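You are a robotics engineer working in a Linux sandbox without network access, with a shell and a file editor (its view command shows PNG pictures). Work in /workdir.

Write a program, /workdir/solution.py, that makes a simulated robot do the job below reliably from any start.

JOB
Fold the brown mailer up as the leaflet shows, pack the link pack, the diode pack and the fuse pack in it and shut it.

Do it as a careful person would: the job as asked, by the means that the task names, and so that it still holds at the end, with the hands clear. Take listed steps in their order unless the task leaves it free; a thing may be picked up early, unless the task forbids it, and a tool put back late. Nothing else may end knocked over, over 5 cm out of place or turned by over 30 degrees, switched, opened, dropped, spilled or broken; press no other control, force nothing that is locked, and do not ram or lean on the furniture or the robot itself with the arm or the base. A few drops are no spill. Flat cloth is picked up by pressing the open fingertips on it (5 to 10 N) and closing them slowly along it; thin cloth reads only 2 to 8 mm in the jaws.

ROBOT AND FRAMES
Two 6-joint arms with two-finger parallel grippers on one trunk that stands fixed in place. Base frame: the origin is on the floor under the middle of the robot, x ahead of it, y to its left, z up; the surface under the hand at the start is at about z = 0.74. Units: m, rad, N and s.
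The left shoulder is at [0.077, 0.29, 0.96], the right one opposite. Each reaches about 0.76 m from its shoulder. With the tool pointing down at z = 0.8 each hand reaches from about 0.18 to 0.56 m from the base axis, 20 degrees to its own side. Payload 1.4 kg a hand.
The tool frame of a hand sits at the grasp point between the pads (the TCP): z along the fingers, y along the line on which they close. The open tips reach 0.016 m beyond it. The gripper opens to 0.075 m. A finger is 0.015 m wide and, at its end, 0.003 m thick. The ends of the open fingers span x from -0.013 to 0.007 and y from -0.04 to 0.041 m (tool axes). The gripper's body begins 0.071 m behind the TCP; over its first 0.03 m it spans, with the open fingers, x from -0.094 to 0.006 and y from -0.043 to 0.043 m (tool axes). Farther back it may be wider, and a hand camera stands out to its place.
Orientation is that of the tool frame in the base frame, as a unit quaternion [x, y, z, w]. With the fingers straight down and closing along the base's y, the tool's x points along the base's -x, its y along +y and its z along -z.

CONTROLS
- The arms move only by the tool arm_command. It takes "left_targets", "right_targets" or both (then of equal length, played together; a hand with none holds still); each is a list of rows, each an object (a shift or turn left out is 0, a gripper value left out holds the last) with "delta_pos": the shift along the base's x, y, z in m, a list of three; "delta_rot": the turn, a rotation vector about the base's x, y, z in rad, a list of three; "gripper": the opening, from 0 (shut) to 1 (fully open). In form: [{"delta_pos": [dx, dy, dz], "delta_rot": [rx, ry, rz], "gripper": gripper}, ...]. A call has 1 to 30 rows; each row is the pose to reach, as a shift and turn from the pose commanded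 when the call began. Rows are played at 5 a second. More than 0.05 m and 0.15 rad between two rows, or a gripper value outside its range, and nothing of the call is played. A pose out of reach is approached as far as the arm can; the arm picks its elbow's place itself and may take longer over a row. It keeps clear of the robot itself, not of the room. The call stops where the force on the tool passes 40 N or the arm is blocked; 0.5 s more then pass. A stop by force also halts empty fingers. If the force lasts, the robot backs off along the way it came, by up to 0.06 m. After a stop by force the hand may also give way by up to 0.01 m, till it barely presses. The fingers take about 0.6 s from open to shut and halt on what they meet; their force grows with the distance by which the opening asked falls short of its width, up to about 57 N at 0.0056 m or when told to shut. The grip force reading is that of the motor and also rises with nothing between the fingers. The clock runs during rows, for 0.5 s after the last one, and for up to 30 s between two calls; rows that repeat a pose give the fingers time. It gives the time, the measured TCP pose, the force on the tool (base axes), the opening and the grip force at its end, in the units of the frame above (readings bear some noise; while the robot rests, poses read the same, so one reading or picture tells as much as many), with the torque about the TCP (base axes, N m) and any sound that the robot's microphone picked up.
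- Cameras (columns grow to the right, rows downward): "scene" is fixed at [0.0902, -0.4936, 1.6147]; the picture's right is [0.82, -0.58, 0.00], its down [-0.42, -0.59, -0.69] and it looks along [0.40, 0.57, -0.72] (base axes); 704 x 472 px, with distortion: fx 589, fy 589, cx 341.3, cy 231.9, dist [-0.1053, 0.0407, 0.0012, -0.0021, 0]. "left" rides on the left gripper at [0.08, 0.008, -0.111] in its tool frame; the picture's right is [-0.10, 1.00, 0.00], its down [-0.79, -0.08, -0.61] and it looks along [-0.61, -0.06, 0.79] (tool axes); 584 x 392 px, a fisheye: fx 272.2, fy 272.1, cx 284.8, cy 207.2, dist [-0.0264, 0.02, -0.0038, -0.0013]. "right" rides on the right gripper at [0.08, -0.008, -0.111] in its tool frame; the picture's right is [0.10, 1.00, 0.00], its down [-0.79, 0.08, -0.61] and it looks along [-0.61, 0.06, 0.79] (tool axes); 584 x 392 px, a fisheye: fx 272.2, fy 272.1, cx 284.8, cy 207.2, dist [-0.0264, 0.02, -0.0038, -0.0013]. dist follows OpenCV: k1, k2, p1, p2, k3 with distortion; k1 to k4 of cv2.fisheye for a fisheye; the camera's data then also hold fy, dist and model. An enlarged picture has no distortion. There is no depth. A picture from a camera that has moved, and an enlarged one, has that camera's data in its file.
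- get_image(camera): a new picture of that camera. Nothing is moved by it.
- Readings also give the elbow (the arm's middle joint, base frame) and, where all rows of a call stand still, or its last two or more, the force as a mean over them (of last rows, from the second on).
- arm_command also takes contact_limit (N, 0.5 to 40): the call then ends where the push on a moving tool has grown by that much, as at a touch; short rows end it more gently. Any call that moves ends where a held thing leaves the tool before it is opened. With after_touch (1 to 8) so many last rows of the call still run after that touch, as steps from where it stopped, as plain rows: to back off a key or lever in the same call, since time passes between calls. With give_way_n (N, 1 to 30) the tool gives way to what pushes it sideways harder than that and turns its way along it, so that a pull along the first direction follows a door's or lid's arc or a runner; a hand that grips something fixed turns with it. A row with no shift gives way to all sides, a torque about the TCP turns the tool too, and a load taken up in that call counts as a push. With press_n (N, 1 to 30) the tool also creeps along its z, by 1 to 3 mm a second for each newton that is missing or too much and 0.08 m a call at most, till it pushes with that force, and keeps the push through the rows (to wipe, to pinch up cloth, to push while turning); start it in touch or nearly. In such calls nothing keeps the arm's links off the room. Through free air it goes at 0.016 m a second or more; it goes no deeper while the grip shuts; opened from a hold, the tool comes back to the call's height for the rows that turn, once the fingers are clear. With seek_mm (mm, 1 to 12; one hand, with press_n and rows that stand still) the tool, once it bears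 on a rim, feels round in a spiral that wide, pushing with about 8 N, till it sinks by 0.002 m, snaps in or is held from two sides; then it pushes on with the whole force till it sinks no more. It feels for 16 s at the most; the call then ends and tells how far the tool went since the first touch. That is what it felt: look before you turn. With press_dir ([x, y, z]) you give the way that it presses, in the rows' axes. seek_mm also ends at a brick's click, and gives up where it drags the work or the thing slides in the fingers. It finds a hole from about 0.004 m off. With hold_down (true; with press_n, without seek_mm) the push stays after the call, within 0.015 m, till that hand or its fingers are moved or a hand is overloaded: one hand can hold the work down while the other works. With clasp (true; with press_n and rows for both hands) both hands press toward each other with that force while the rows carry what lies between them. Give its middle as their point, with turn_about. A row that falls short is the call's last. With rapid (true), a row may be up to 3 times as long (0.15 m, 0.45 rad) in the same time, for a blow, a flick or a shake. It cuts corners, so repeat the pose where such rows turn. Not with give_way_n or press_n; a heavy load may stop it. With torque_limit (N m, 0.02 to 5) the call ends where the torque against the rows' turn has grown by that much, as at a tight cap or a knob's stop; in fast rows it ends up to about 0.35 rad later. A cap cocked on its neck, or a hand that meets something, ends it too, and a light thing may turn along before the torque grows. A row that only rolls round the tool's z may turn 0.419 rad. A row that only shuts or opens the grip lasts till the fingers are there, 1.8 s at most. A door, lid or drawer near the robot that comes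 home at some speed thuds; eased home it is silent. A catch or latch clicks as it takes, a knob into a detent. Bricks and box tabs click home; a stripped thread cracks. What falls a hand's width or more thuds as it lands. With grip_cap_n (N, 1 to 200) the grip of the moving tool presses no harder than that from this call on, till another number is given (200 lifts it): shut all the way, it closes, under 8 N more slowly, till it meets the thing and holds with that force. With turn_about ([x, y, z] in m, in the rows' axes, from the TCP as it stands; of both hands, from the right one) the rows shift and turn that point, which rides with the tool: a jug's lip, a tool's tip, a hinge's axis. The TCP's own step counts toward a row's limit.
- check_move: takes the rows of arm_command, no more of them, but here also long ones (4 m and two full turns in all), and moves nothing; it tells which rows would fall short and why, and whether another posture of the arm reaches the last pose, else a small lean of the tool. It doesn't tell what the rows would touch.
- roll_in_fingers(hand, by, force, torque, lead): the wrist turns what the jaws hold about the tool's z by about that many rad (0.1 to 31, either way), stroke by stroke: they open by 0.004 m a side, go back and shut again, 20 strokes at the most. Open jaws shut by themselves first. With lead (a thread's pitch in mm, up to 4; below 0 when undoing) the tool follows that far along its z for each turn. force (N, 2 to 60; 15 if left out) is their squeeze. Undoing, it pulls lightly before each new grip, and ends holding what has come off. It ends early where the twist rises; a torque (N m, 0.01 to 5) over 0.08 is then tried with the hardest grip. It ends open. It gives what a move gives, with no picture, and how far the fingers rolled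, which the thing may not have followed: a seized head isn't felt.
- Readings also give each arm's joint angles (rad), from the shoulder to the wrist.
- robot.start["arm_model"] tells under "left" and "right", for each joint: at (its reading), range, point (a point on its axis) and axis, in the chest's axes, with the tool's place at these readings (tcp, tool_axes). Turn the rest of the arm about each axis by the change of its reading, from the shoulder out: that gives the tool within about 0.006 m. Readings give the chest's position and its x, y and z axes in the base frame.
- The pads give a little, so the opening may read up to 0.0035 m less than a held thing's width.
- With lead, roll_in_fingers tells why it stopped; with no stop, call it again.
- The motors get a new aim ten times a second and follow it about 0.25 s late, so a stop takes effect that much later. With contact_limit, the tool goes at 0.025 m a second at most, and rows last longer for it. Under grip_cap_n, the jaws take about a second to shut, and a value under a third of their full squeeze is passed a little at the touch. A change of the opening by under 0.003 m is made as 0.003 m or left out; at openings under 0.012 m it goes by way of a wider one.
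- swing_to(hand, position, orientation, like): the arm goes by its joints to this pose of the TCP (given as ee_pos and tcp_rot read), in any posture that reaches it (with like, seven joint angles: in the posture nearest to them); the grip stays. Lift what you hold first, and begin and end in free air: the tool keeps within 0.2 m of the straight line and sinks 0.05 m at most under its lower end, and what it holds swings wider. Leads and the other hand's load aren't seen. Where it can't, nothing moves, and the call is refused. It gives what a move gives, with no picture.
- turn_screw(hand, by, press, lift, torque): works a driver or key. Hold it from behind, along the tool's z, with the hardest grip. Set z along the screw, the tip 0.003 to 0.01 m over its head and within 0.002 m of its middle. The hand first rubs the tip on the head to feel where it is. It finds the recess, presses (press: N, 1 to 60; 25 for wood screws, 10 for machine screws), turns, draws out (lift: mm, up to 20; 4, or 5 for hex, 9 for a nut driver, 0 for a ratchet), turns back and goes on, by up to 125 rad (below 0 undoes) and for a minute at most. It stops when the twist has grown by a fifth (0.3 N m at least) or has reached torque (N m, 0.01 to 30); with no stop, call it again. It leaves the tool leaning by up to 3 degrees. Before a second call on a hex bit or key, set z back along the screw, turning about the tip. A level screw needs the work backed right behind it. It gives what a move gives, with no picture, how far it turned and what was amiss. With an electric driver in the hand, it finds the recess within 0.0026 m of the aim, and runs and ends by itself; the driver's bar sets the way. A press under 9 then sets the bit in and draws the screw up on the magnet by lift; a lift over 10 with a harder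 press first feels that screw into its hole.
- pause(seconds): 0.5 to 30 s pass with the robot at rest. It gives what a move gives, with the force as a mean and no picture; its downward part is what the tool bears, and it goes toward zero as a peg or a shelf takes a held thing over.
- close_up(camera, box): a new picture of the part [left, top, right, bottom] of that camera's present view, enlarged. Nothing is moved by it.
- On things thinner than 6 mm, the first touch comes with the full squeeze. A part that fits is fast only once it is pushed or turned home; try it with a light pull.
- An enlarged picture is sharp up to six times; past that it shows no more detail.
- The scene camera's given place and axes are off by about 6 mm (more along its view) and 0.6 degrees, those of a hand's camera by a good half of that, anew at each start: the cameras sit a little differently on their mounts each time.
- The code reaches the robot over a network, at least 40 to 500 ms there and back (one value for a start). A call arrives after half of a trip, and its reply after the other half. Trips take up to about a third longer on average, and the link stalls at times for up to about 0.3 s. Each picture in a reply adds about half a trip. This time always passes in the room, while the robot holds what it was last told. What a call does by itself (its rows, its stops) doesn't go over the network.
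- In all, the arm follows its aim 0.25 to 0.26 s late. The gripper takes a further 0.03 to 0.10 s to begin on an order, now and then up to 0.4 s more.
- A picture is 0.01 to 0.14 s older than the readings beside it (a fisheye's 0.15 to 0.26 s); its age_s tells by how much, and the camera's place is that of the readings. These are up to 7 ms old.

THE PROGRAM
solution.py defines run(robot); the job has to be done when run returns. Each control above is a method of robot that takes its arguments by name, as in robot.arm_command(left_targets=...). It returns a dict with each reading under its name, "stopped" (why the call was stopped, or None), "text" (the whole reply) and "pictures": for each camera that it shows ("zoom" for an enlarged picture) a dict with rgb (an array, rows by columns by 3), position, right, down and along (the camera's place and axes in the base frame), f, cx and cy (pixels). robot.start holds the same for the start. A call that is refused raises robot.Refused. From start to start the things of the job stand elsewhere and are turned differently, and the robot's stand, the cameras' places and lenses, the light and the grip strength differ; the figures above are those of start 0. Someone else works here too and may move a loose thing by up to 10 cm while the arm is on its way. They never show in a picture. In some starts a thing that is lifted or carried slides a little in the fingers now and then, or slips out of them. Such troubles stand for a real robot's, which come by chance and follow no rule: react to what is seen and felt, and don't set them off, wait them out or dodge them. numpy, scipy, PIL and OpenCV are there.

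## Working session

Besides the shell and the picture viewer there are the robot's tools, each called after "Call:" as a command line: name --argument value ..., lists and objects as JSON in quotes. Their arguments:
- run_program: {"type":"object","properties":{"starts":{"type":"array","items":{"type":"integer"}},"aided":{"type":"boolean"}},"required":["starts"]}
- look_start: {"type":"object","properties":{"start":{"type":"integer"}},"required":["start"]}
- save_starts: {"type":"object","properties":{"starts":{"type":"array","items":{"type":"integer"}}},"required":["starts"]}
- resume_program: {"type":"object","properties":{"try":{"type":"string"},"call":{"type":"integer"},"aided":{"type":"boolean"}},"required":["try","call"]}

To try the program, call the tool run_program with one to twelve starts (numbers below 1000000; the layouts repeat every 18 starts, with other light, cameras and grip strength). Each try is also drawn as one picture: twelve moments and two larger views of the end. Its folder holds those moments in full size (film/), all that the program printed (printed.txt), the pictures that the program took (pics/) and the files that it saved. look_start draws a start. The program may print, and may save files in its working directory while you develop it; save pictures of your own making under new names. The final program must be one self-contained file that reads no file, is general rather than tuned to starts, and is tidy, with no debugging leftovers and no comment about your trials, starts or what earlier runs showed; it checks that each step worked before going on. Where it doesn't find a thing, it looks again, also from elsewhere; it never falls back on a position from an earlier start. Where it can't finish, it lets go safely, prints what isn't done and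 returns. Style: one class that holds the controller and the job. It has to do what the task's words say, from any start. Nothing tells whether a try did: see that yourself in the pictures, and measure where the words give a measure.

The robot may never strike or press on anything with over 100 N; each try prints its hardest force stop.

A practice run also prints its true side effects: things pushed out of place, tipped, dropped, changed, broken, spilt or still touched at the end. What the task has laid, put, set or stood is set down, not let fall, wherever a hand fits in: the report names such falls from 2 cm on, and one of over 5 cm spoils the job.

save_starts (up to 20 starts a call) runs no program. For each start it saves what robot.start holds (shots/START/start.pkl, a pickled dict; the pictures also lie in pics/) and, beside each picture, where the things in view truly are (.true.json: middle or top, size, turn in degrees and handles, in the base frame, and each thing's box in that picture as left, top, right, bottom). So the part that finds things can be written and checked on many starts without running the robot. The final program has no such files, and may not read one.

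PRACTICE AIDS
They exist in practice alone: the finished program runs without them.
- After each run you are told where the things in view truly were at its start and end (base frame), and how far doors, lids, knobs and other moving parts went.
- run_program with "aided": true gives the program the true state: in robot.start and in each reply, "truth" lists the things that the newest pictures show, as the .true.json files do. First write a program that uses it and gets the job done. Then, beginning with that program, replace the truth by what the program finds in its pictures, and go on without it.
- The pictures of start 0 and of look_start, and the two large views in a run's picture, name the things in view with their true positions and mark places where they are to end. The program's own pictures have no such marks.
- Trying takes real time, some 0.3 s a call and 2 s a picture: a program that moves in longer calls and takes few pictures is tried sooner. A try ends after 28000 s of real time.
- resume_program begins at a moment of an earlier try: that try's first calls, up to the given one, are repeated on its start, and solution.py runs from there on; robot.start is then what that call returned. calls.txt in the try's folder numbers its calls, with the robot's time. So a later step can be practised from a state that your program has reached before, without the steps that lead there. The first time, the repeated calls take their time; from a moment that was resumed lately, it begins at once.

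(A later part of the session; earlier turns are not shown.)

```bash
cd /workdir; wc -l src/*.py; cat src/d_control.py
```

```text
  261 src/a_geometry.py
  372 src/b_vision.py
  146 src/c_poses.py
  189 src/d_control.py
   73 src/e_seeing.py
  199 src/f_packs.py
  513 src/g_fold.py
 1753 total
class Job:
    """The controller of both arms and the job's steps. A step that fails raises RuntimeError."""

    def __init__(self, robot):
        self.robot, self.reading = robot, robot.start
        self.state = np.zeros(UNKNOWNS)
        self.frame = self.site = on_table(.375, .045, 0)
        self.packs, self.obstacles, self.walls = {}, None, None
        self.holder, self.held, self.hold, self.hold_push, self.hold_lead = None, None, None, None, 0.
        self.mount = {hand: invert(self.read_pose(hand)) @ read_camera(robot.start['pictures'][hand]) for hand in HANDS}
        self.greys = {hand: [] for hand in HANDS}
        self.carrying, self.attempt = False, 0
        self.heading = {hand: np.zeros(6) for hand in HANDS}
        self.forget_aims()

    # ------------------------------------------------------------------ controller

    def forget_aims(self):
        """Takes the arms to be aimed at where they are, as after a stop."""
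        self.command = {hand: self.read_pose(hand) for hand in HANDS}
        self.servo_aim = {hand: self.read_joints(hand) for hand in HANDS}
        self.aim = {hand: self.true_joints(hand) for hand in HANDS}
        self.wrench = {hand: np.zeros(6) for hand in HANDS}

    def read_pose(self, hand):
        return pose(self.reading[f'{hand}_ee_pos'], Rotation.from_quat(self.reading[f'{hand}_tcp_rot']).as_matrix())

    def read_joints(self, hand):
        return np.delete(self.reading[f'{hand}_joint angles'], 2)

    def gap(self, hand):
        return self.reading[f'{hand}_grip_width']

    def offsets(self, hand):
        return self.state[ARM[hand]][:6]

    def true_joints(self, hand, joints=None):
        """The joint readings, corrected for their offsets, sag and backlash."""
        joints = self.read_joints(hand) if joints is None else joints
        slack = BACKLASH * np.tanh((self.servo_aim[hand] - joints) / .004)
        return joints + self.offsets(hand) + sag(*forward(hand, joints)) - slack

    def for_arm(self, hand, T):
        """A base-frame pose as this arm, which stands a little off, has to be told it."""
        return invert(stand_of(hand, self.state[ARM[hand]])) @ T

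    def local(self, hand, joints):
        """The tool pose at these joint angles, in the present frame as that hand sees it."""
        return sided(hand, invert(self.for_arm(hand, self.frame)) @ forward(hand, joints)[0])

    def aimed(self, hand):
        return self.local(hand, self.aim[hand])

    def here(self, hand):
        return self.local(hand, self.true_joints(hand))

    def tip(self, hand, at=TIP):
        return apply(self.here(hand), at)

    def own_axes(self, hand):
        """Turns a vector from the hand's view of the present frame into the base frame."""
        return self.frame[:3, :3] * [1, SIGN[hand], 1]

    def needed_force(self, hand):
        """The push that would bring the fingertips to where they are aimed."""
        T, points, axes = forward(hand, self.aim[hand])
        levers = np.cross(axes, apply(T, TIP) - points) @ self.own_axes(hand)
        lag = apply(self.aimed(hand), TIP) - self.tip(hand)
        return self.wrench[hand][:3] @ self.own_axes(hand) + np.linalg.solve(levers.T @ (levers / SERVO[:, None]), lag)

    def servo_pose(self, hand, joints, wrench):
        """The pose to command so that the soft arm comes to these joint angles while it pushes with this wrench."""
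        T, points, axes = forward(hand, joints)
        self.heading[hand] = np.clip(self.heading[hand] + (joints - self.aim[hand]) / .002, -1, 1)
        torque = np.cross(axes, apply(T, TIP) - points) @ wrench[:3] + axes @ wrench[3:]
        lead = (FRICTION + BACKLASH) * self.heading[hand] - BIAS + torque / SERVO - sag(T, points, axes)
        self.aim[hand], self.wrench[hand] = joints, wrench
        self.servo_aim[hand] = np.clip(joints - self.offsets(hand) + lead, LOWEST + .01, HIGHEST - .01)
        return forward(hand, self.servo_aim[hand])[0]

    def waypoint(self, hand, key):
        """Base-frame pose, joint angles, jaw opening and wrench of a key; see move."""
        T, gap, push = (*key, None, None)[:3] if isinstance(key, tuple) else (key, None, None)
        wanted = self.for_arm(hand, self.frame @ sided(hand, T))
        joints = nearest_joints(hand, wanted)
        T = forward(hand, joints)[0]
        if steps_between(T, wanted, .006, .25) > 1:
            raise RuntimeError(f'the {hand} hand cannot reach that far')
        if push is None:
            return T, joints, gap, None
        force, torque = np.r_[push, 0, 0, 0][:6].reshape(2, 3) @ self.own_axes(hand).T
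        return T, joints, gap, np.r_[force, SIGN[hand] * torque]

    def move(self, keys, step=.012, angle=.08, hold=0, by_joints=False, **options):
        """Moves each hand in `keys` through its list of keys; both lists are played together.

        A key is a pose, or a tuple of pose, jaw opening and push (a force at the tips, perhaps with a torque); what
        is left out stays as it was. step and angle (rad) bound each row, and hold repeats the last row.
        """
        paths = {hand: [self.waypoint(hand, key) for key in (path if isinstance(path, list) else [path])]
                 for hand, path in keys.items()}
        rows, stations = [], list(zip(*paths.values()))
        for index, goals in enumerate(stations, 1):
            legs, count = {}, 1
            for hand, (T, joints, gap, wrench) in zip(paths, goals):
                here, before = forward(hand, self.aim[hand])[0], self.wrench[hand]
                change = np.zeros(6) if wrench is None else wrench - before
                count = max(count, steps_between(here, T, step, angle), np.linalg.norm(change[:3]) / 4)
                legs[hand] = (here @ pose(TIP), T @ pose(TIP), self.aim[hand], joints, before, change, gap)
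            shares = np.linspace(0, 1, int(np.ceil(count - 1e-6)) + 1)[1:]
            if index == len(stations) and step >= .02:
                shares = np.r_[shares[:-1], 1 - .25 * shares[0], 1]
            for share in shares:
                rows.append({})
                for hand, (A, B, first, last, before, change, gap) in legs.items():
                    joints, margin = inverse(hand, blend(A, B, share) @ pose(-TIP))
                    if by_joints or margin < .05:
                        joints = first + share * (last - first)
                    T = self.servo_pose(hand, joints, before + share * change)
                    rows[-1][hand] = (off_deck(T, max(gap or 0, self.gap(hand))), gap)
        self.play(rows + rows[-1:] * hold, options)

    def reachable(self, hand, T):
        """Whether a base-frame pose is in easy reach, with the wrist clear of walls, cards and the robot's deck."""
        joints, margin = inverse(hand, self.for_arm(hand, T))
        body = np.vstack([apply(T, [CAMERA, [-.06, 0, -.08]]), forward(hand, joints)[1][3:]])
        return (margin > .05 and joints[2] < 2.7 and not on_grid(self.walls, body).any()
                and (np.maximum(body[:, 0] - .2, body[:, 2] - .905) > 0).all())

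    def travel(self, keys, **options):
        """A quick move through free air."""
        self.move(keys, step=.04, angle=.13, by_joints=True, **options)

    def play(self, rows, options):
        """Sends rows of commanded poses and jaw openings, in as many calls as they need.

        Card that slides off a fingertip slackens both arms, and ends the call if one is running. The aims are then
        taken up again.
        """
        interruptions = 0
        while rows:
            last, sent, done = dict(self.command), [], 0
            while done < len(rows) and len(sent) < 30:
                size = max(steps_between(last[hand], T, .049, .149) for hand, (T, _) in rows[done].items())
                share = 1 / max(1, np.ceil(size))
                last.update({hand: blend(last[hand], T, share) for hand, (T, _) in rows[done].items()})
                sent.append((done, {hand: self.row(hand, last[hand], gap) for hand, (_, gap) in rows[done].items()}))
                done += int(share == 1)
            if_slack = {hand: moved_alike(self.read_pose(hand), self.command[hand], last[hand]) for hand in HANDS}
            targets = {f'{hand}_targets': [row[hand] for _, row in sent] for hand in rows[0]}
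            self.reading = self.robot.arm_command(**targets, **options)
            stop = self.reading['stopped']
            if not stop:
                self.command, rows = last, rows[done:]
                if self.misfit(last) > self.misfit(if_slack) + .025 ** 2:
                    self.command = if_slack
                    self.play([{hand: (T, None) for hand, T in last.items()}], {})
                continue
            interruptions += 1
            if 'left the tool' not in stop or self.carrying or interruptions > 4:
                self.forget_aims()
                raise RuntimeError(stop)
            self.command = {hand: self.read_pose(hand) for hand in HANDS}
            for hand in set(HANDS) - set(rows[0]):
                self.play([{hand: (last[hand], None)}], {})
            row = re.search(r'row (\d+)', stop)
            rows = rows[sent[min(int(row[1]), len(sent)) - 1 if row else -1][0]:]

    def misfit(self, commands):
        """Squared distance of these commanded poses from those that the motors' torques point to."""
        total = 0
        for hand, command in commands.items():
            joints = self.read_joints(hand)
            T, points, axes = forward(hand, joints)
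            torque = (np.cross(axes, T[:3, 3] - points) @ self.reading[f'{hand}_contact_force']
                      + axes @ self.reading[f'{hand}_wrist_torque'])
            felt = moved_alike(self.read_pose(hand), T, forward(hand, joints - torque / SERVO - 3 * BIAS)[0])
            total += np.sum((apply(command, WRIST) - apply(felt, WRIST)) ** 2)
        return total

    def row(self, hand, T, gap):
        start = self.command[hand]
        row = dict(delta_pos=(T[:3, 3] - start[:3, 3]).tolist(),
                   delta_rot=to_vector(T[:3, :3] @ start[:3, :3].T).tolist())
        return row if gap is None else dict(row, gripper=min(1., float(gap) / JAWS))

    def wait(self, seconds):
        self.reading = self.robot.pause(seconds=seconds)
```

```bash
cd /workdir; cat src/g_fold.py
```

```text
    # ------------------------------------------------------------------ folding

    def grip(self, hand, T):
        """Shuts the jaws on a panel's faces."""
        self.move({hand: (T, 0)}, hold=3, grip_cap_n=200)
        if self.gap(hand) < GRIPPED:
            raise RuntimeError('the grip missed the card')

    def pin(self, hand, T, force, gap=0.):
        """Holds the floor down with the fingertips."""
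        self.move({hand: [(shifted(T, z=.03), gap), shifted(T, z=.008), shifted(T, z=.004), (T, gap, -2 * Z),
                          (T, gap, -force * Z)]}, step=.02, grip_cap_n=20)

    def unpin(self, hand):
        T = self.here(hand)
        self.move({hand: [(T, None, SLACK), shifted(T, z=.088)]}, step=.03, angle=.13)

    def withdraw(self, hand):
        """Lets go and backs a hand out along its fingers and up."""
        T = self.here(hand)
        gap = min(JAWS, max(.025, self.gap(hand) + .012))
        self.move({hand: [(T, gap, SLACK)] * 4 + [backed(T, .03), shifted(backed(T, .04), z=.06)]}, step=.015, hold=2)

    def off_site(self, site):
        """How far the mailer's flap ends lie from where they would be at this site."""
        ends = [[0, .2, 0], [0, -.2, 0]]
        return np.linalg.norm(apply(self.mailer(), ends) - apply(site, ends), axis=1).max()

    def bring(self, tolerance=.011):
        """Draws the blank to the work site with the fingertips of both hands."""
        for attempt in range(6):
            if self.off_site(self.site) < tolerance + .002 * attempt:
                return
            start, self.frame = self.mailer(), pose([0, 0, TABLE])
            x = .088 if min(start[0, 3], self.site[0, 3]) < .335 else 0
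            points = {hand: [apply(invert(self.frame) @ T, [x, k * .135, CARD]) * [1, k, 1] for T in (start, self.site)]
                      for hand, k in SIGN.items()}
            keys = {hand: upright(first, 0, 5) for hand, (first, _) in points.items()}
            self.travel({hand: (shifted(T, z=.07), 0) for hand, T in keys.items()}, hold=2)
            if not self.locate([self.view(hand) for hand in HANDS], {}):
                self.look(*HANDS)
            elif self.off_site(start) < .008:
                self.frame = pose([0, 0, TABLE])
                self.drag(keys, {hand: last - first for hand, (first, last) in points.items()}, 9, 2.5)
                self.state[PLACE] = place_of(self.site)
                self.look(*HANDS)
        if self.off_site(self.site) > tolerance + .011:
            raise RuntimeError('the blank would not slide into reach')

    def pinch_up(self, hand, toe, outward, width, turned, roll):
        """Sets one fingertip down behind a crease, takes the panel's edge with the other and rolls the panel up."""
        toe, side = np.array(toe), -np.sign(upright(toe, *turned)[:3, 1] @ outward)
        edge = toe @ outward + width

        def rolled(angle, gap=JAWS):
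            R = turn(np.cross(outward, Z), angle)
            return pose(toe - R @ toe, R) @ upright(toe, *turned, finger_tip(side, gap + .002))

        self.travel({hand: (shifted(rolled(4), z=.04), JAWS)})
        self.move({hand: shifted(rolled(4), z=.008)})
        self.move({hand: [(rolled(4), JAWS, -2 * Z)] * 2 + [(rolled(4), JAWS, -14 * Z)]}, step=.004)
        toe[:2] = self.tip(hand, finger_tip(side, JAWS + .002))[:2]
        width = edge - toe @ outward
        gap = min(JAWS, width + .009)
        self.move({hand: [(rolled(4, gap), gap), rolled(1, gap), rolled(-2.5, gap)]}, hold=1, grip_cap_n=20)
        short = to_vector(self.here(hand)[:3, :3] @ self.aimed(hand)[:3, :3].T) @ np.cross(outward, Z) / DEG
        flat = -2.5 - np.clip(short, 0, 3)
        self.move({hand: [(rolled(flat, gap), gap, -18 * Z), (rolled(flat, width), 0)]}, hold=2, grip_cap_n=10)
        # The outer finger slides up to the edge as its load goes over to the other one.
        self.move({hand: [rolled(angle, width) for angle in np.linspace(flat, 5, 11)]})
        self.move({hand: [rolled(angle, self.gap(hand)) for angle in np.linspace(12, roll, 4)]}, hold=3, grip_cap_n=15)
        self.move({hand: [(rolled(roll), JAWS, -10 * Z)] * 3 + [(rolled(30), JAWS, SLACK), shifted(rolled(24), z=.006),
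                                                               shifted(rolled(24), z=.045)]}, step=.02)

    def lift_flap(self, hand):
        self.bring(.03)
        self.pinch_up(hand, [-.008, .171, CARD], Y, .0665, (0, 10, 0), 48)
        self.look(hand, expected={f'{hand} inner': 20})

    def lift_front(self):
        self.bring(.03)
        self.pinch_up(RIGHT, [-.052, .06, CARD], -X, .069, (-90, 0, -20), 44)
        self.look(RIGHT, expected={'front': 17})

    def raise_front(self):
        """Bends the front wall far over, so that it springs back to upright."""
        self.bring(.03)
        lean = np.interp(self.mailer()[0, 3], [.34, .37], [2, 20])
        start = shifted(front_push(17, lean)[0], -.013)
        holder = upright([.04, .045, CARD], -90, 0, -36)
        self.travel({RIGHT: (shifted(start, z=.06), JAWS), LEFT: (shifted(holder, z=.06), .0225)})
        self.pin(LEFT, holder, 25, .0225)
        self.move({RIGHT: creeping(start)}, step=.02)
        self.move({RIGHT: [front_push(angle, lean) for angle in (17, 30, 45, 60, 75, 90, 105, 120)]}, step=.007)
        for last, angle in ((120, 137), (137, 151), (151, 151)):
            force = turn(Y, angle - last) @ self.needed_force(RIGHT) + turn(Y, angle) @ Z * .08 * (angle - last)
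            self.move({RIGHT: (front_push(angle)[0], .045, force * min(1, 13 / np.linalg.norm(force)))}, .006, hold=1)
        self.wait(10)
        easing = [(*front_push(angle)[:2], share * front_push(angle)[2])
                  for angle, share in ((135, .6), (120, .4), (100, .1), (75, 0))]
        self.move({RIGHT: easing + [shifted(backed(easing[-1][0], .04), z=.01)]}, step=.015)
        self.unpin(LEFT)
        self.look(*HANDS, expected={'front': 88, 'left front ear': -14, 'right front ear': -14})

    def fork_wing(self):
        """Lifts the blank by its front wall, so that the right hand gets round the wing and grips it."""
        self.bring(.03)
        fork = wing_fork()
        self.travel({RIGHT: (shifted(fork, 0, .06, .06), .06), LEFT: (shifted(front_grip(), z=.05), .045)})
        self.move({LEFT: front_grip()}, step=.025)
        self.grip(LEFT, front_grip())
        self.move({LEFT: [front_grip(5), front_grip(17)],
                   RIGHT: [shifted(fork, 0, .06, .03), shifted(fork, 0, .055, .005)]}, step=.015, hold=1)
        self.move({RIGHT: fork}, step=.015)
        raised = [wing_grip(12, 27, .178, .11, 86), wing_grip(27, 22, .178, .11, 100)]
        self.move({LEFT: [front_grip(8.5), front_grip()], RIGHT: raised}, step=.015, hold=1)
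        self.grip(RIGHT, raised[-1])
        self.move({LEFT: [(front_grip(), .0225)] * 3 + [shifted(front_grip(), z=.045)]}, step=.025)
        self.assume({'back': 22, 'lid': 4, 'right wing': 22})

    def raise_back(self):
        """Stands the back wall and the lid up by the right wing, while the left hand pins the floor."""
        if self.bend('back') < 28:
            self.fork_wing()
        else:
            self.grip_from_side(RIGHT, wing_grip(self.bend('back'), self.bend('right wing'), .178, .11, 100))
        pin, angles = upright([-.008, 0, CARD], -90, 10, -16), self.state[BENDS].copy()
        self.move({LEFT: (shifted(pin, z=.085), 0)}, step=.025)
        self.pin(LEFT, pin, 16)
        self.locate([self.view(LEFT)], {})
        self.state[BENDS] = angles
        tip = self.tip(RIGHT)
        at = (.0565 + np.hypot(tip[0] - .0565, tip[2]), .092 + (tip[1] - .092) / np.cos(self.bend('right wing') * DEG), 100)
        self.move({RIGHT: [(wing_grip(back, wing, *at), 0, turn(Y, -back) @ [-.5, 0, .7 + .024 * back])
                           for back, wing in ((40, 20), (60, 15), (82, 7)) if back > self.bend('back')]}, hold=1)
        lag = np.clip(self.aimed(RIGHT)[0, 3] - self.here(RIGHT)[0, 3] - .003, -.01, 0)
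        self.move({RIGHT: (shifted(wing_grip(83, 7, *at), lag), 0, [-3, 0, -14])})
        self.assume({'back': 80})
        self.unpin(LEFT)
        self.travel({LEFT: upright([-.04, .2, .12], -60, 10, -25)})
        self.take_hold(RIGHT, 'wing', wing_grip(86, 5, *at), [-3, 0, -16], lag)
        self.look(LEFT, expected={'back': 85, 'lid': 2, 'right wing': 5})
        if self.bend('back') < 65:
            self.holder = self.held = None
            raise RuntimeError('the back wall did not come up')

    def steady(self):
        """Has the holding hand press the mailer on the table, where the mailer now is."""
        if self.gap(self.holder) < GRIPPED:
            raise RuntimeError('the hold on the mailer was lost')
        self.move({self.holder: (shifted(self.hold, self.hold_lead), 0, self.hold_push)}, hold=1)

    def straighten(self):
        """Moves the holding hand so that the back wall, as last seen, comes upright."""
        error = self.bend('back') - 87.5
        self.lean_back(np.clip(self.hold_lead + .0008 * error * (abs(error) > 1.5), -.016, .006))

    def lean_back(self, lead):
        """Leans the back wall out by the holding hand, as long as no side wall keeps it upright."""
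        if not self.is_braced():
            self.hold_lead = lead
        self.steady()

    def is_braced(self):
        return max(self.bend(f'{hand} top') for hand in HANDS) >= 60

    def shift_tray(self, tolerance):
        """Carries the mailer, by its front wall and with the holding hand, to where its sides can be reached."""
        self.site = on_table(TRAY_X, self.site[1, 3], 0)
        holder, hand = self.holder, OTHER[self.holder or LEFT]
        for attempt in range(3):
            if self.off_site(self.site) < tolerance + .004 * attempt:
                return
            T, way = self.grip_front(hand), invert(self.mailer()) @ shifted(self.site, .003)
            keys = {hand: [(T, 0, [3 if holder else 0, 0, -1]), sided(hand, way) @ T]}
            if holder:
                held = shifted(self.hold, self.hold_lead)
                keys[holder] = [(held, 0, [-3, 0, -4]), sided(holder, way) @ held]
            self.move(keys, step=.008, hold=1)
            self.state[PLACE] = place_of(self.site)
            self.frame = self.mailer()
            if holder:
                self.steady()
            self.release(hand, 'front')
            self.look(hand)

    def fold_back_ear(self, hand):
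        def key(angle, effort=1.):
            T, axes = back_ear_push(angle)
            return T, 0, effort * axes[:, 2] * (.4 + .016 * angle)

        self.hold_lid(OTHER[hand])
        start, most = key(-24)[0], 144 + 10 * (self.attempt > 0)
        self.travel({hand: (shifted(start, -.01, .045, .05), 0)})
        self.move({hand: [shifted(start, 0, .03, .02), start]}, step=.025)
        self.move({hand: [key(angle) for angle in np.linspace(-10, most, 10)]}, step=.01, angle=.12, hold=15)
        self.move({hand: [key(120, .4), key(95, 0), key(70, 0), shifted(key(70)[0], 0, .05, .06)]}, step=.02, angle=.14)
        self.look(hand, expected={f'{hand} back ear': 84})

    def fold_front_ear(self, hand):
        self.hold_lid(OTHER[hand])
        T = front_ear_grip(32)[0]
        start = shifted(T, *apply(front_ear_grip(-8)[0], TIP) - apply(T, TIP) + .004 * X)
        self.travel({hand: (shifted(start, z=.06), .055)})
        self.move({hand: start}, step=.02)
        self.move({hand: [(start, .015), (start, .015), (blend(start, T, .5), 0)]})
        self.grip(hand, T)
        self.move({hand: [front_ear_grip(angle) for angle in np.linspace(40, 150, 7)]}, angle=.13, hold=20)
        if self.gap(hand) < GRIPPED:
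            raise RuntimeError('the ear slipped out of the grip')
        self.assume({f'{hand} front ear': 85})
        end = front_ear_grip(88, 0)
        self.move({hand: [front_ear_grip(120, .4), end] + [(end[0], .019)] * 2 + [shifted(end[0], z=.045)]},
                  step=.02, angle=.14)
        self.look(hand)

    def take_hold(self, hand, part, T, push, lead=0.):
        """Presses the mailer down with a hand that has gripped this part of it, and has the other hand let go."""
        other, other_part, keys = self.holder, self.held, {hand: (shifted(T, lead), 0, push)}
        if other:
            keys[other] = (self.here(other), 0, SLACK)
        self.move(keys, hold=int(not other))
        self.holder, self.held, self.hold, self.hold_push, self.hold_lead = hand, part, T, np.array(push), lead
        if other:
            self.release(other, other_part)
            self.look(other)

    def release(self, hand, part):
        """Opens a holding hand and takes it off the lid or the front wall."""
        T, aside = self.here(hand), .055 * (part != 'front')
        self.move({hand: [(T, 0, SLACK)] + [(T, .035)] * 3 + [shifted(T, 0, aside, .08)]}, step=.025)

    def let_go(self):
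        hand, part = self.holder, self.held
        if hand:
            self.holder = self.held = None
            self.release(hand, part)
            self.look(hand)

    def lid_grip(self, x, y, heading):
        """Grip on the lid as it now stands, over the wing."""
        return face_grip(panel('lid', back=self.bend('back'), lid=self.bend('lid')), x, y, -heading)

    def grip_from_side(self, hand, T):
        self.travel({hand: [(shifted(T, -.04, .06, .09), .055), shifted(T, 0, .055, .08)]})
        self.move({hand: [backed(T, .02), T]}, step=.025)
        self.grip(hand, T)

    def hold_lid(self, hand):
        """Has a hand hold the mailer down by its lid, at a place where the other hand reaches its side."""
        if (self.holder, self.held) == (hand, 'lid'):
            return self.shift_tray(.03)
        if not self.holder and not self.is_braced():
            self.raise_back()
        if self.holder == hand:
            self.hold_lid(OTHER[hand])
        self.grip_from_side(hand, self.lid_grip(.162, .083, 122))
        self.take_hold(hand, 'lid', wing_grip(88, 0, .162, .083, 122), [-3, 0, -18], -.001)
        self.shift_tray(.016)

    def roll_side(self, hand):
        """Raises a side wall, from wherever it stands, rolls its flap over the ears and locks it."""
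        self.hold_lid(OTHER[hand])
        outer = self.bend(f'{hand} outer')
        if self.attempt and outer < 20:
            # A back ear that is not quite in lies on the wall and keeps it down.
            self.fold_back_ear(hand)
        heading = outer + self.bend(f'{hand} top') + self.bend(f'{hand} inner')
        if heading < 125:
            self.push_flap(hand, outer, heading)
        else:
            self.push_outer_wall(hand)
        self.lock_side(hand)

    def push_flap(self, hand, outer, heading):
        """Raises a side wall by its flap, first by the flap's edge and then on its face."""
        def ahead(path):
            return [(max(outer, at[0]), *at[1:]) for at in path if at[1] > heading - 4]

        if heading < 60:
            start = flap_edge_push(outer, heading, np.interp(heading, [22, 58], [22, 28]), .016)
        else:
            start = flap_face_push(outer, heading, .044, 32, 0, 0)[0]
        start, lead = shifted(start, y=.011 + .0001 * heading * (heading > 30)), self.hold_lead
        # Leaning the back wall out lifts its ear's corner, on which the rising wall would jam.
        self.lean_back(lead + .002)
        self.travel({hand: (shifted(start, 0, -.005 * (heading < 30), .05), 0)})
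        self.move({hand: [shifted(start, z=.015), start]}, step=.015)
        keys = [(flap_edge_push(*at), 0, [0, -1.4, .7])
                for at in ahead([(0, 22, 23, .016), (8, 38, 25, .018), (22, 58, 28, .02)])]
        keys += [flap_face_push(*at) for at in ahead([(40, 82, .044, 32, 0, 1.1), (58, 106, .042, 34, .02, 1.2)])]
        if keys:
            self.move({hand: keys}, step=.01)
            if (self.tip(hand) - apply(self.aimed(hand), TIP))[1] > .008:
                self.lean_back(lead + .005)
        self.move({hand: [flap_face_push(76, 130, .042, 30, .06, 1.2), flap_face_push(88, 152, .043, 26, JAWS, 1.3)]}, .01)
        self.lean_back(lead)
        self.move({hand: flap_pinch(175, .036, 26)}, step=.006, hold=2, grip_cap_n=12)
        self.move({hand: flap_pinch(192, .036, 24)}, step=.004)

    def push_outer_wall(self, hand):
        """Stands up a side wall that has sprung back, with the inner finger over its bent flap."""
        def key(y, z, gap, force):
            return astride([.021, y, z], 44, -30, finger_tip(-1, gap)), gap, -force * Y

        self.travel({hand: key(.125, .14, JAWS, 0)})
        self.move({hand: [key(.125, .092, JAWS, 0), key(.115, .082, JAWS, 0)]}, step=.025)
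        self.move({hand: [key(.085, .08, JAWS, 1), key(.055, .083, JAWS, 3), key(.072, .074, .044, 5)]},
                  step=.006, hold=7, grip_cap_n=12)

    def lock_side(self, hand):
        """Pinches the inner wall against the outer one and presses them down till the tabs click."""
        self.move({hand: [flap_pinch(208, .036, 22), flap_pinch(220, .037, 19), flap_pinch(232, .038, 15)]}, step=.004)
        T, _, force = flap_pinch(255, .041, 4)
        self.move({hand: (T, .0165, force)}, step=.006)
        self.move({hand: palm_press(.026, 0, 0)}, hold=4)
        if not .006 < self.gap(hand) < .024:
            raise RuntimeError('the inner wall did not come down inside the ears')
        self.move({hand: palm_press(.011, 0, 14)}, step=.006, hold=6, grip_cap_n=8)
        for gap in (.01, .0107, .0094):
            if self.press_wall(hand, gap):
                break
        self.move({hand: palm_press(.008, .018, 20)}, hold=4, grip_cap_n=20)
        T = palm_press(.012, 0, 0)[0]
        self.move({hand: [(T, .026, SLACK), shifted(T, z=.02), shifted(T, z=.085)]}, step=.025, hold=1)
        self.assume({f'{hand} front ear': 88, f'{hand} back ear': 88, **sprung_side(hand)})
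        self.look(hand, expected=dict.fromkeys(sprung_side(hand), 90))

    def press_wall(self, hand, gap):
        """Presses a side wall's top with the gripper's body while the jaws only guide it; tells whether it clicked."""
        self.move({hand: [palm_press(.016, .015, 0)] * 3 + [palm_press(.016, gap, 0)]}, hold=3, grip_cap_n=12)
        for force in (8, 14, 18, 22):
            self.move({hand: palm_press(.011, gap, force)}, step=.006, hold=3, grip_cap_n=12)
            if 'click' in self.reading['text']:
                return True
        return False

    def sweep(self, hand, push_at, force_at, stages, seconds, holder_push=None):
        """Pushes a flap through its arc in stages, correcting for how far the fingertips trail at each."""
        lead = np.zeros(3)
        for stage, (first, last) in enumerate(zip(stages, stages[1:]), 2):
            angles = np.linspace(first, last, int((last - first) / 14) + 2)[1:]
            keys = {hand: [(shifted(T, *axes @ lead), 0, axes[:, 2] * force_at(angle))
                           for angle, (T, axes) in zip(angles, map(push_at, angles))]}
            if holder_push:
                keys[self.holder] = [(self.hold, 0, self.hold_push + holder_push(angle)) for angle in angles]
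            self.move(keys, step=.011, angle=.12, hold=int(5 * seconds) * (last == stages[-1]))
            T, axes = push_at(last)
            lead = np.clip(lead + .8 * axes.T @ (apply(T, TIP) - self.tip(hand)), -.015, .015)

    def ease_off(self, hand, push_at, forces, away):
        """Lets a flap spring back against the fingertips and takes them away."""
        keys = [(push_at(angle)[0], 0, push_at(angle)[1][:, 2] * force) for angle, force in forces]
        self.move({hand: keys + [shifted(keys[-1][0], *away)]}, step=.02, angle=.14)

    def hold_lid_high(self, hand):
        """Has a hand hold the lid near its top, which leaves the tuck flap and the other wing free."""
        if (self.holder, self.held) == (hand, 'top'):
            return
        if not self.holder:
            self.shift_tray(.04)
        steep, T = (self.lid_grip(.188, .072, heading) for heading in (130, 116))
        self.travel({hand: [(shifted(steep, -.08, .1, .04), .045), shifted(steep, 0, .094, .04)]})
        self.move({hand: [backed(T, .02), T]}, step=.025)
        self.grip(hand, T)
        self.take_hold(hand, 'top', wing_grip(88, 0, .188, .072, 116), [0, 0, -12])

    def grip_front(self, hand):
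        T = panel('front', front=self.bend('front')) @ invert(panel('front', front=90)) @ FRONT_HOLD
        self.travel({hand: (shifted(T, z=.06), .034)})
        self.move({hand: T}, step=.02)
        self.grip(hand, T)
        return T

    def hold_front(self, hand):
        if (self.holder, self.held) != (hand, 'front'):
            self.take_hold(hand, 'front', self.grip_front(hand), [0, 0, -8])

    def fold_tuck(self, hand):
        self.hold_lid_high(OTHER[hand])
        start = shifted(tuck_push(0)[0], .022)
        self.travel({hand: [(shifted(start, -.05, .12), 0), shifted(start, 0, .09, .01)]})
        self.move({hand: start}, step=.025)
        self.sweep(hand, tuck_push, lambda angle: np.interp(angle, [0, 15, 45, 90, 130], [.6, 1.9, 3, 3.9, 4.6]),
                   (0, 40, 75, 105, 126, 126), 5, lambda angle: np.interp(angle, [0, 20, 60, 120], [0, 2, 2.5, 0]) * X)
        self.ease_off(hand, tuck_push, ((105, 1.5), (80, 0), (55, 0)), (-.01, .115, 0))
        self.look(hand, expected={'tuck': 78})

    def fold_wing(self, hand):
        """Folds a wing in and, since it shows only from the far side, frees the other hand to look at it."""
        def push_at(angle):
            return wing_push(angle, 0 if first else 8)

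        first, wing = hand == RIGHT, f'{hand} wing'
        (self.hold_lid_high if first else self.hold_front)(OTHER[hand])
        start = shifted(push_at(0)[0], .018)
        self.travel({hand: (shifted(start, 0, .04, .03), 0)})
        self.move({hand: start}, step=.025)
        self.sweep(hand, push_at, lambda angle: .5 + .015 * angle, (0, 70, 125, 155), 3.5)
        self.ease_off(hand, push_at, ((130, .8), (100, 0), (70, 0)), (-.03, .05, .02))
        self.look(hand, expected={wing: 88})
        if first:
            self.hold_front(hand)
        else:
            self.let_go()
        self.assume({wing: 0})
        self.look(OTHER[hand], expected={wing: 88})

    def shut(self, hand):
        """Pinches the tuck flap to the lid, leads it in behind the front wall and presses the lid down."""
        def stage(keys, gain=.8, **options):
            self.move({hand: [(shifted(T, *lead), gap, push) for T, gap, push in keys]}, **options)
            lead[:] = np.clip(lead + gain * (apply(keys[-1][0], TIP) - self.tip(hand)), -.015, .015)

        def pinch(angle, *rest):
            return tuck_pinch(max(angle, lid), *rest)

        self.let_go()
        lead, lid = np.zeros(3), self.bend('lid') * (self.attempt > 0)
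        start, gap, _ = pinch(0, 66, .042, 0, .06) if lid < 66 else lid_press(lid - 8, 4, 0, .026, .06)
        self.travel({hand: [(shifted(start, -.05, .04, .03), gap), shifted(start, z=.015)]})
        if lid < 66:
            stage([pinch(0, 80, .042, 0, .058), pinch(3, 97, .04, 1, .054), pinch(6, 110, .038, 1.5, .046)],
                  step=.007, grip_cap_n=14)
            stage([pinch(9, 118, .037, 1.5), pinch(13, 122, .036, 2)], step=.006, hold=1)
            stage([pinch(24, 122, .036, 2), pinch(36, 122, .036, 2)], step=.009)
            stage([pinch(46, 122, .036, 1.5), pinch(56, 121, .036, 1.5)], step=.009)
            stage([pinch(68, 118, .036, 1.5)], gain=.5, step=.008)
            stage([lid_press(69, 26, 2, .032, .046), lid_press(71, 15, 2.5, .028, .055),
                   lid_press(75, 4, 3, .026, .06)], gain=0, step=.006)
        stage([lid_press(83, -4, 4, .025, .06), lid_press(92, -8, 6, .024, .06), lid_press(92, -8, 10, .024, .06)],
              step=.008, hold=2)
        self.wait(12)
        self.unpin(hand)
        self.assume({'tuck': 88, 'left wing': 90, 'right wing': 90})
        self.look(*HANDS, expected={'lid': 90})

    # ------------------------------------------------------------------ the job

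    def recover(self, expected):
        """After a mishap: renews the hold on the mailer, takes the free hands away and looks."""
        self.carrying, self.frame = False, self.mailer()
        if self.holder and self.gap(self.holder) < GRIPPED:
            self.holder = self.held = None
        if self.holder:
            self.steady()
        elif not self.is_braced() and self.bend('back') > 20:
            expected = {'back': self.bend('back') / 2, **expected}
            self.assume({'back': 0})
        free = [hand for hand in HANDS if hand != self.holder]
        for hand in free:
            self.withdraw(hand)
        self.look(*free, expected=expected)

    def persist(self, goal, step, *arguments):
        """Repeats a step till it runs through or, if its goal names a crease and an angle, till that bend is seen."""
        def unbent():
            return {crease: angle for crease, angle in goal.items() if self.bend(crease) < angle}

        for self.attempt in range(4):
            try:
                step(*arguments)
                if not unbent():
                    return
                trouble = f'the {next(iter(goal))} did not stay folded'
            except RuntimeError as error:
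                trouble = str(error)
                self.recover(after_mishap(unbent()))
                if goal and not unbent():
                    return
            print(f'Setback: {trouble}')
        raise RuntimeError(trouble)

    def steps(self):
        """Each step's name, its goal (see persist) and its method with any arguments."""
        return [('find the blank', {}, self.survey),
                ('make room', {}, self.clear_site),
                ('bring the blank', {}, self.bring),
                *((f'lift the {hand} flap', {f'{hand} inner': 12}, self.lift_flap, hand) for hand in HANDS),
                ('lift the front wall', {'front': 12}, self.lift_front),
                ('raise the front wall', {'front': 75}, self.raise_front),
                ('raise the back wall', {'back': 65}, self.raise_back),
                *((f'fold the {hand} {ear}', {f'{hand} {ear}': 60}, step, hand) for hand in (RIGHT, LEFT)
                  for ear, step in (('back ear', self.fold_back_ear), ('front ear', self.fold_front_ear))),
                *((f'roll in the {hand} side', {f'{hand} top': 60}, self.roll_side, hand) for hand in HANDS),
                *((f'pack the {name}', {}, self.pack, name) for name in PACKS),
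                ('fold the tuck flap', {'tuck': 55}, self.fold_tuck, RIGHT),
                *((f'fold the {hand} wing', {f'{hand} wing': 65}, self.fold_wing, hand) for hand in (RIGHT, LEFT)),
                ('shut the lid', {'lid': 82}, self.shut, LEFT)]

    def stand_down(self):
        """Lets go of whatever the hands hold and takes them out of the way."""
        self.carrying, self.frame = False, self.mailer()
        for hand in sorted(HANDS, key=lambda hand: hand == self.holder):
            try:
                self.withdraw(hand)
                self.rest(hand)
            except (RuntimeError, self.robot.Refused) as error:
                print(f'The {hand} hand is not clear: {error}')

    def run(self):
        steps = self.steps()
        for done, (_, *step) in enumerate(steps):
            try:
                self.persist(*step)
            except (RuntimeError, self.robot.Refused) as error:
                print(f'Stopped: {error}. Not done: ' + ', '.join(name for name, *_ in steps[done:]))
                self.stand_down()
                return


def run(robot):
    Job(robot).run()
```

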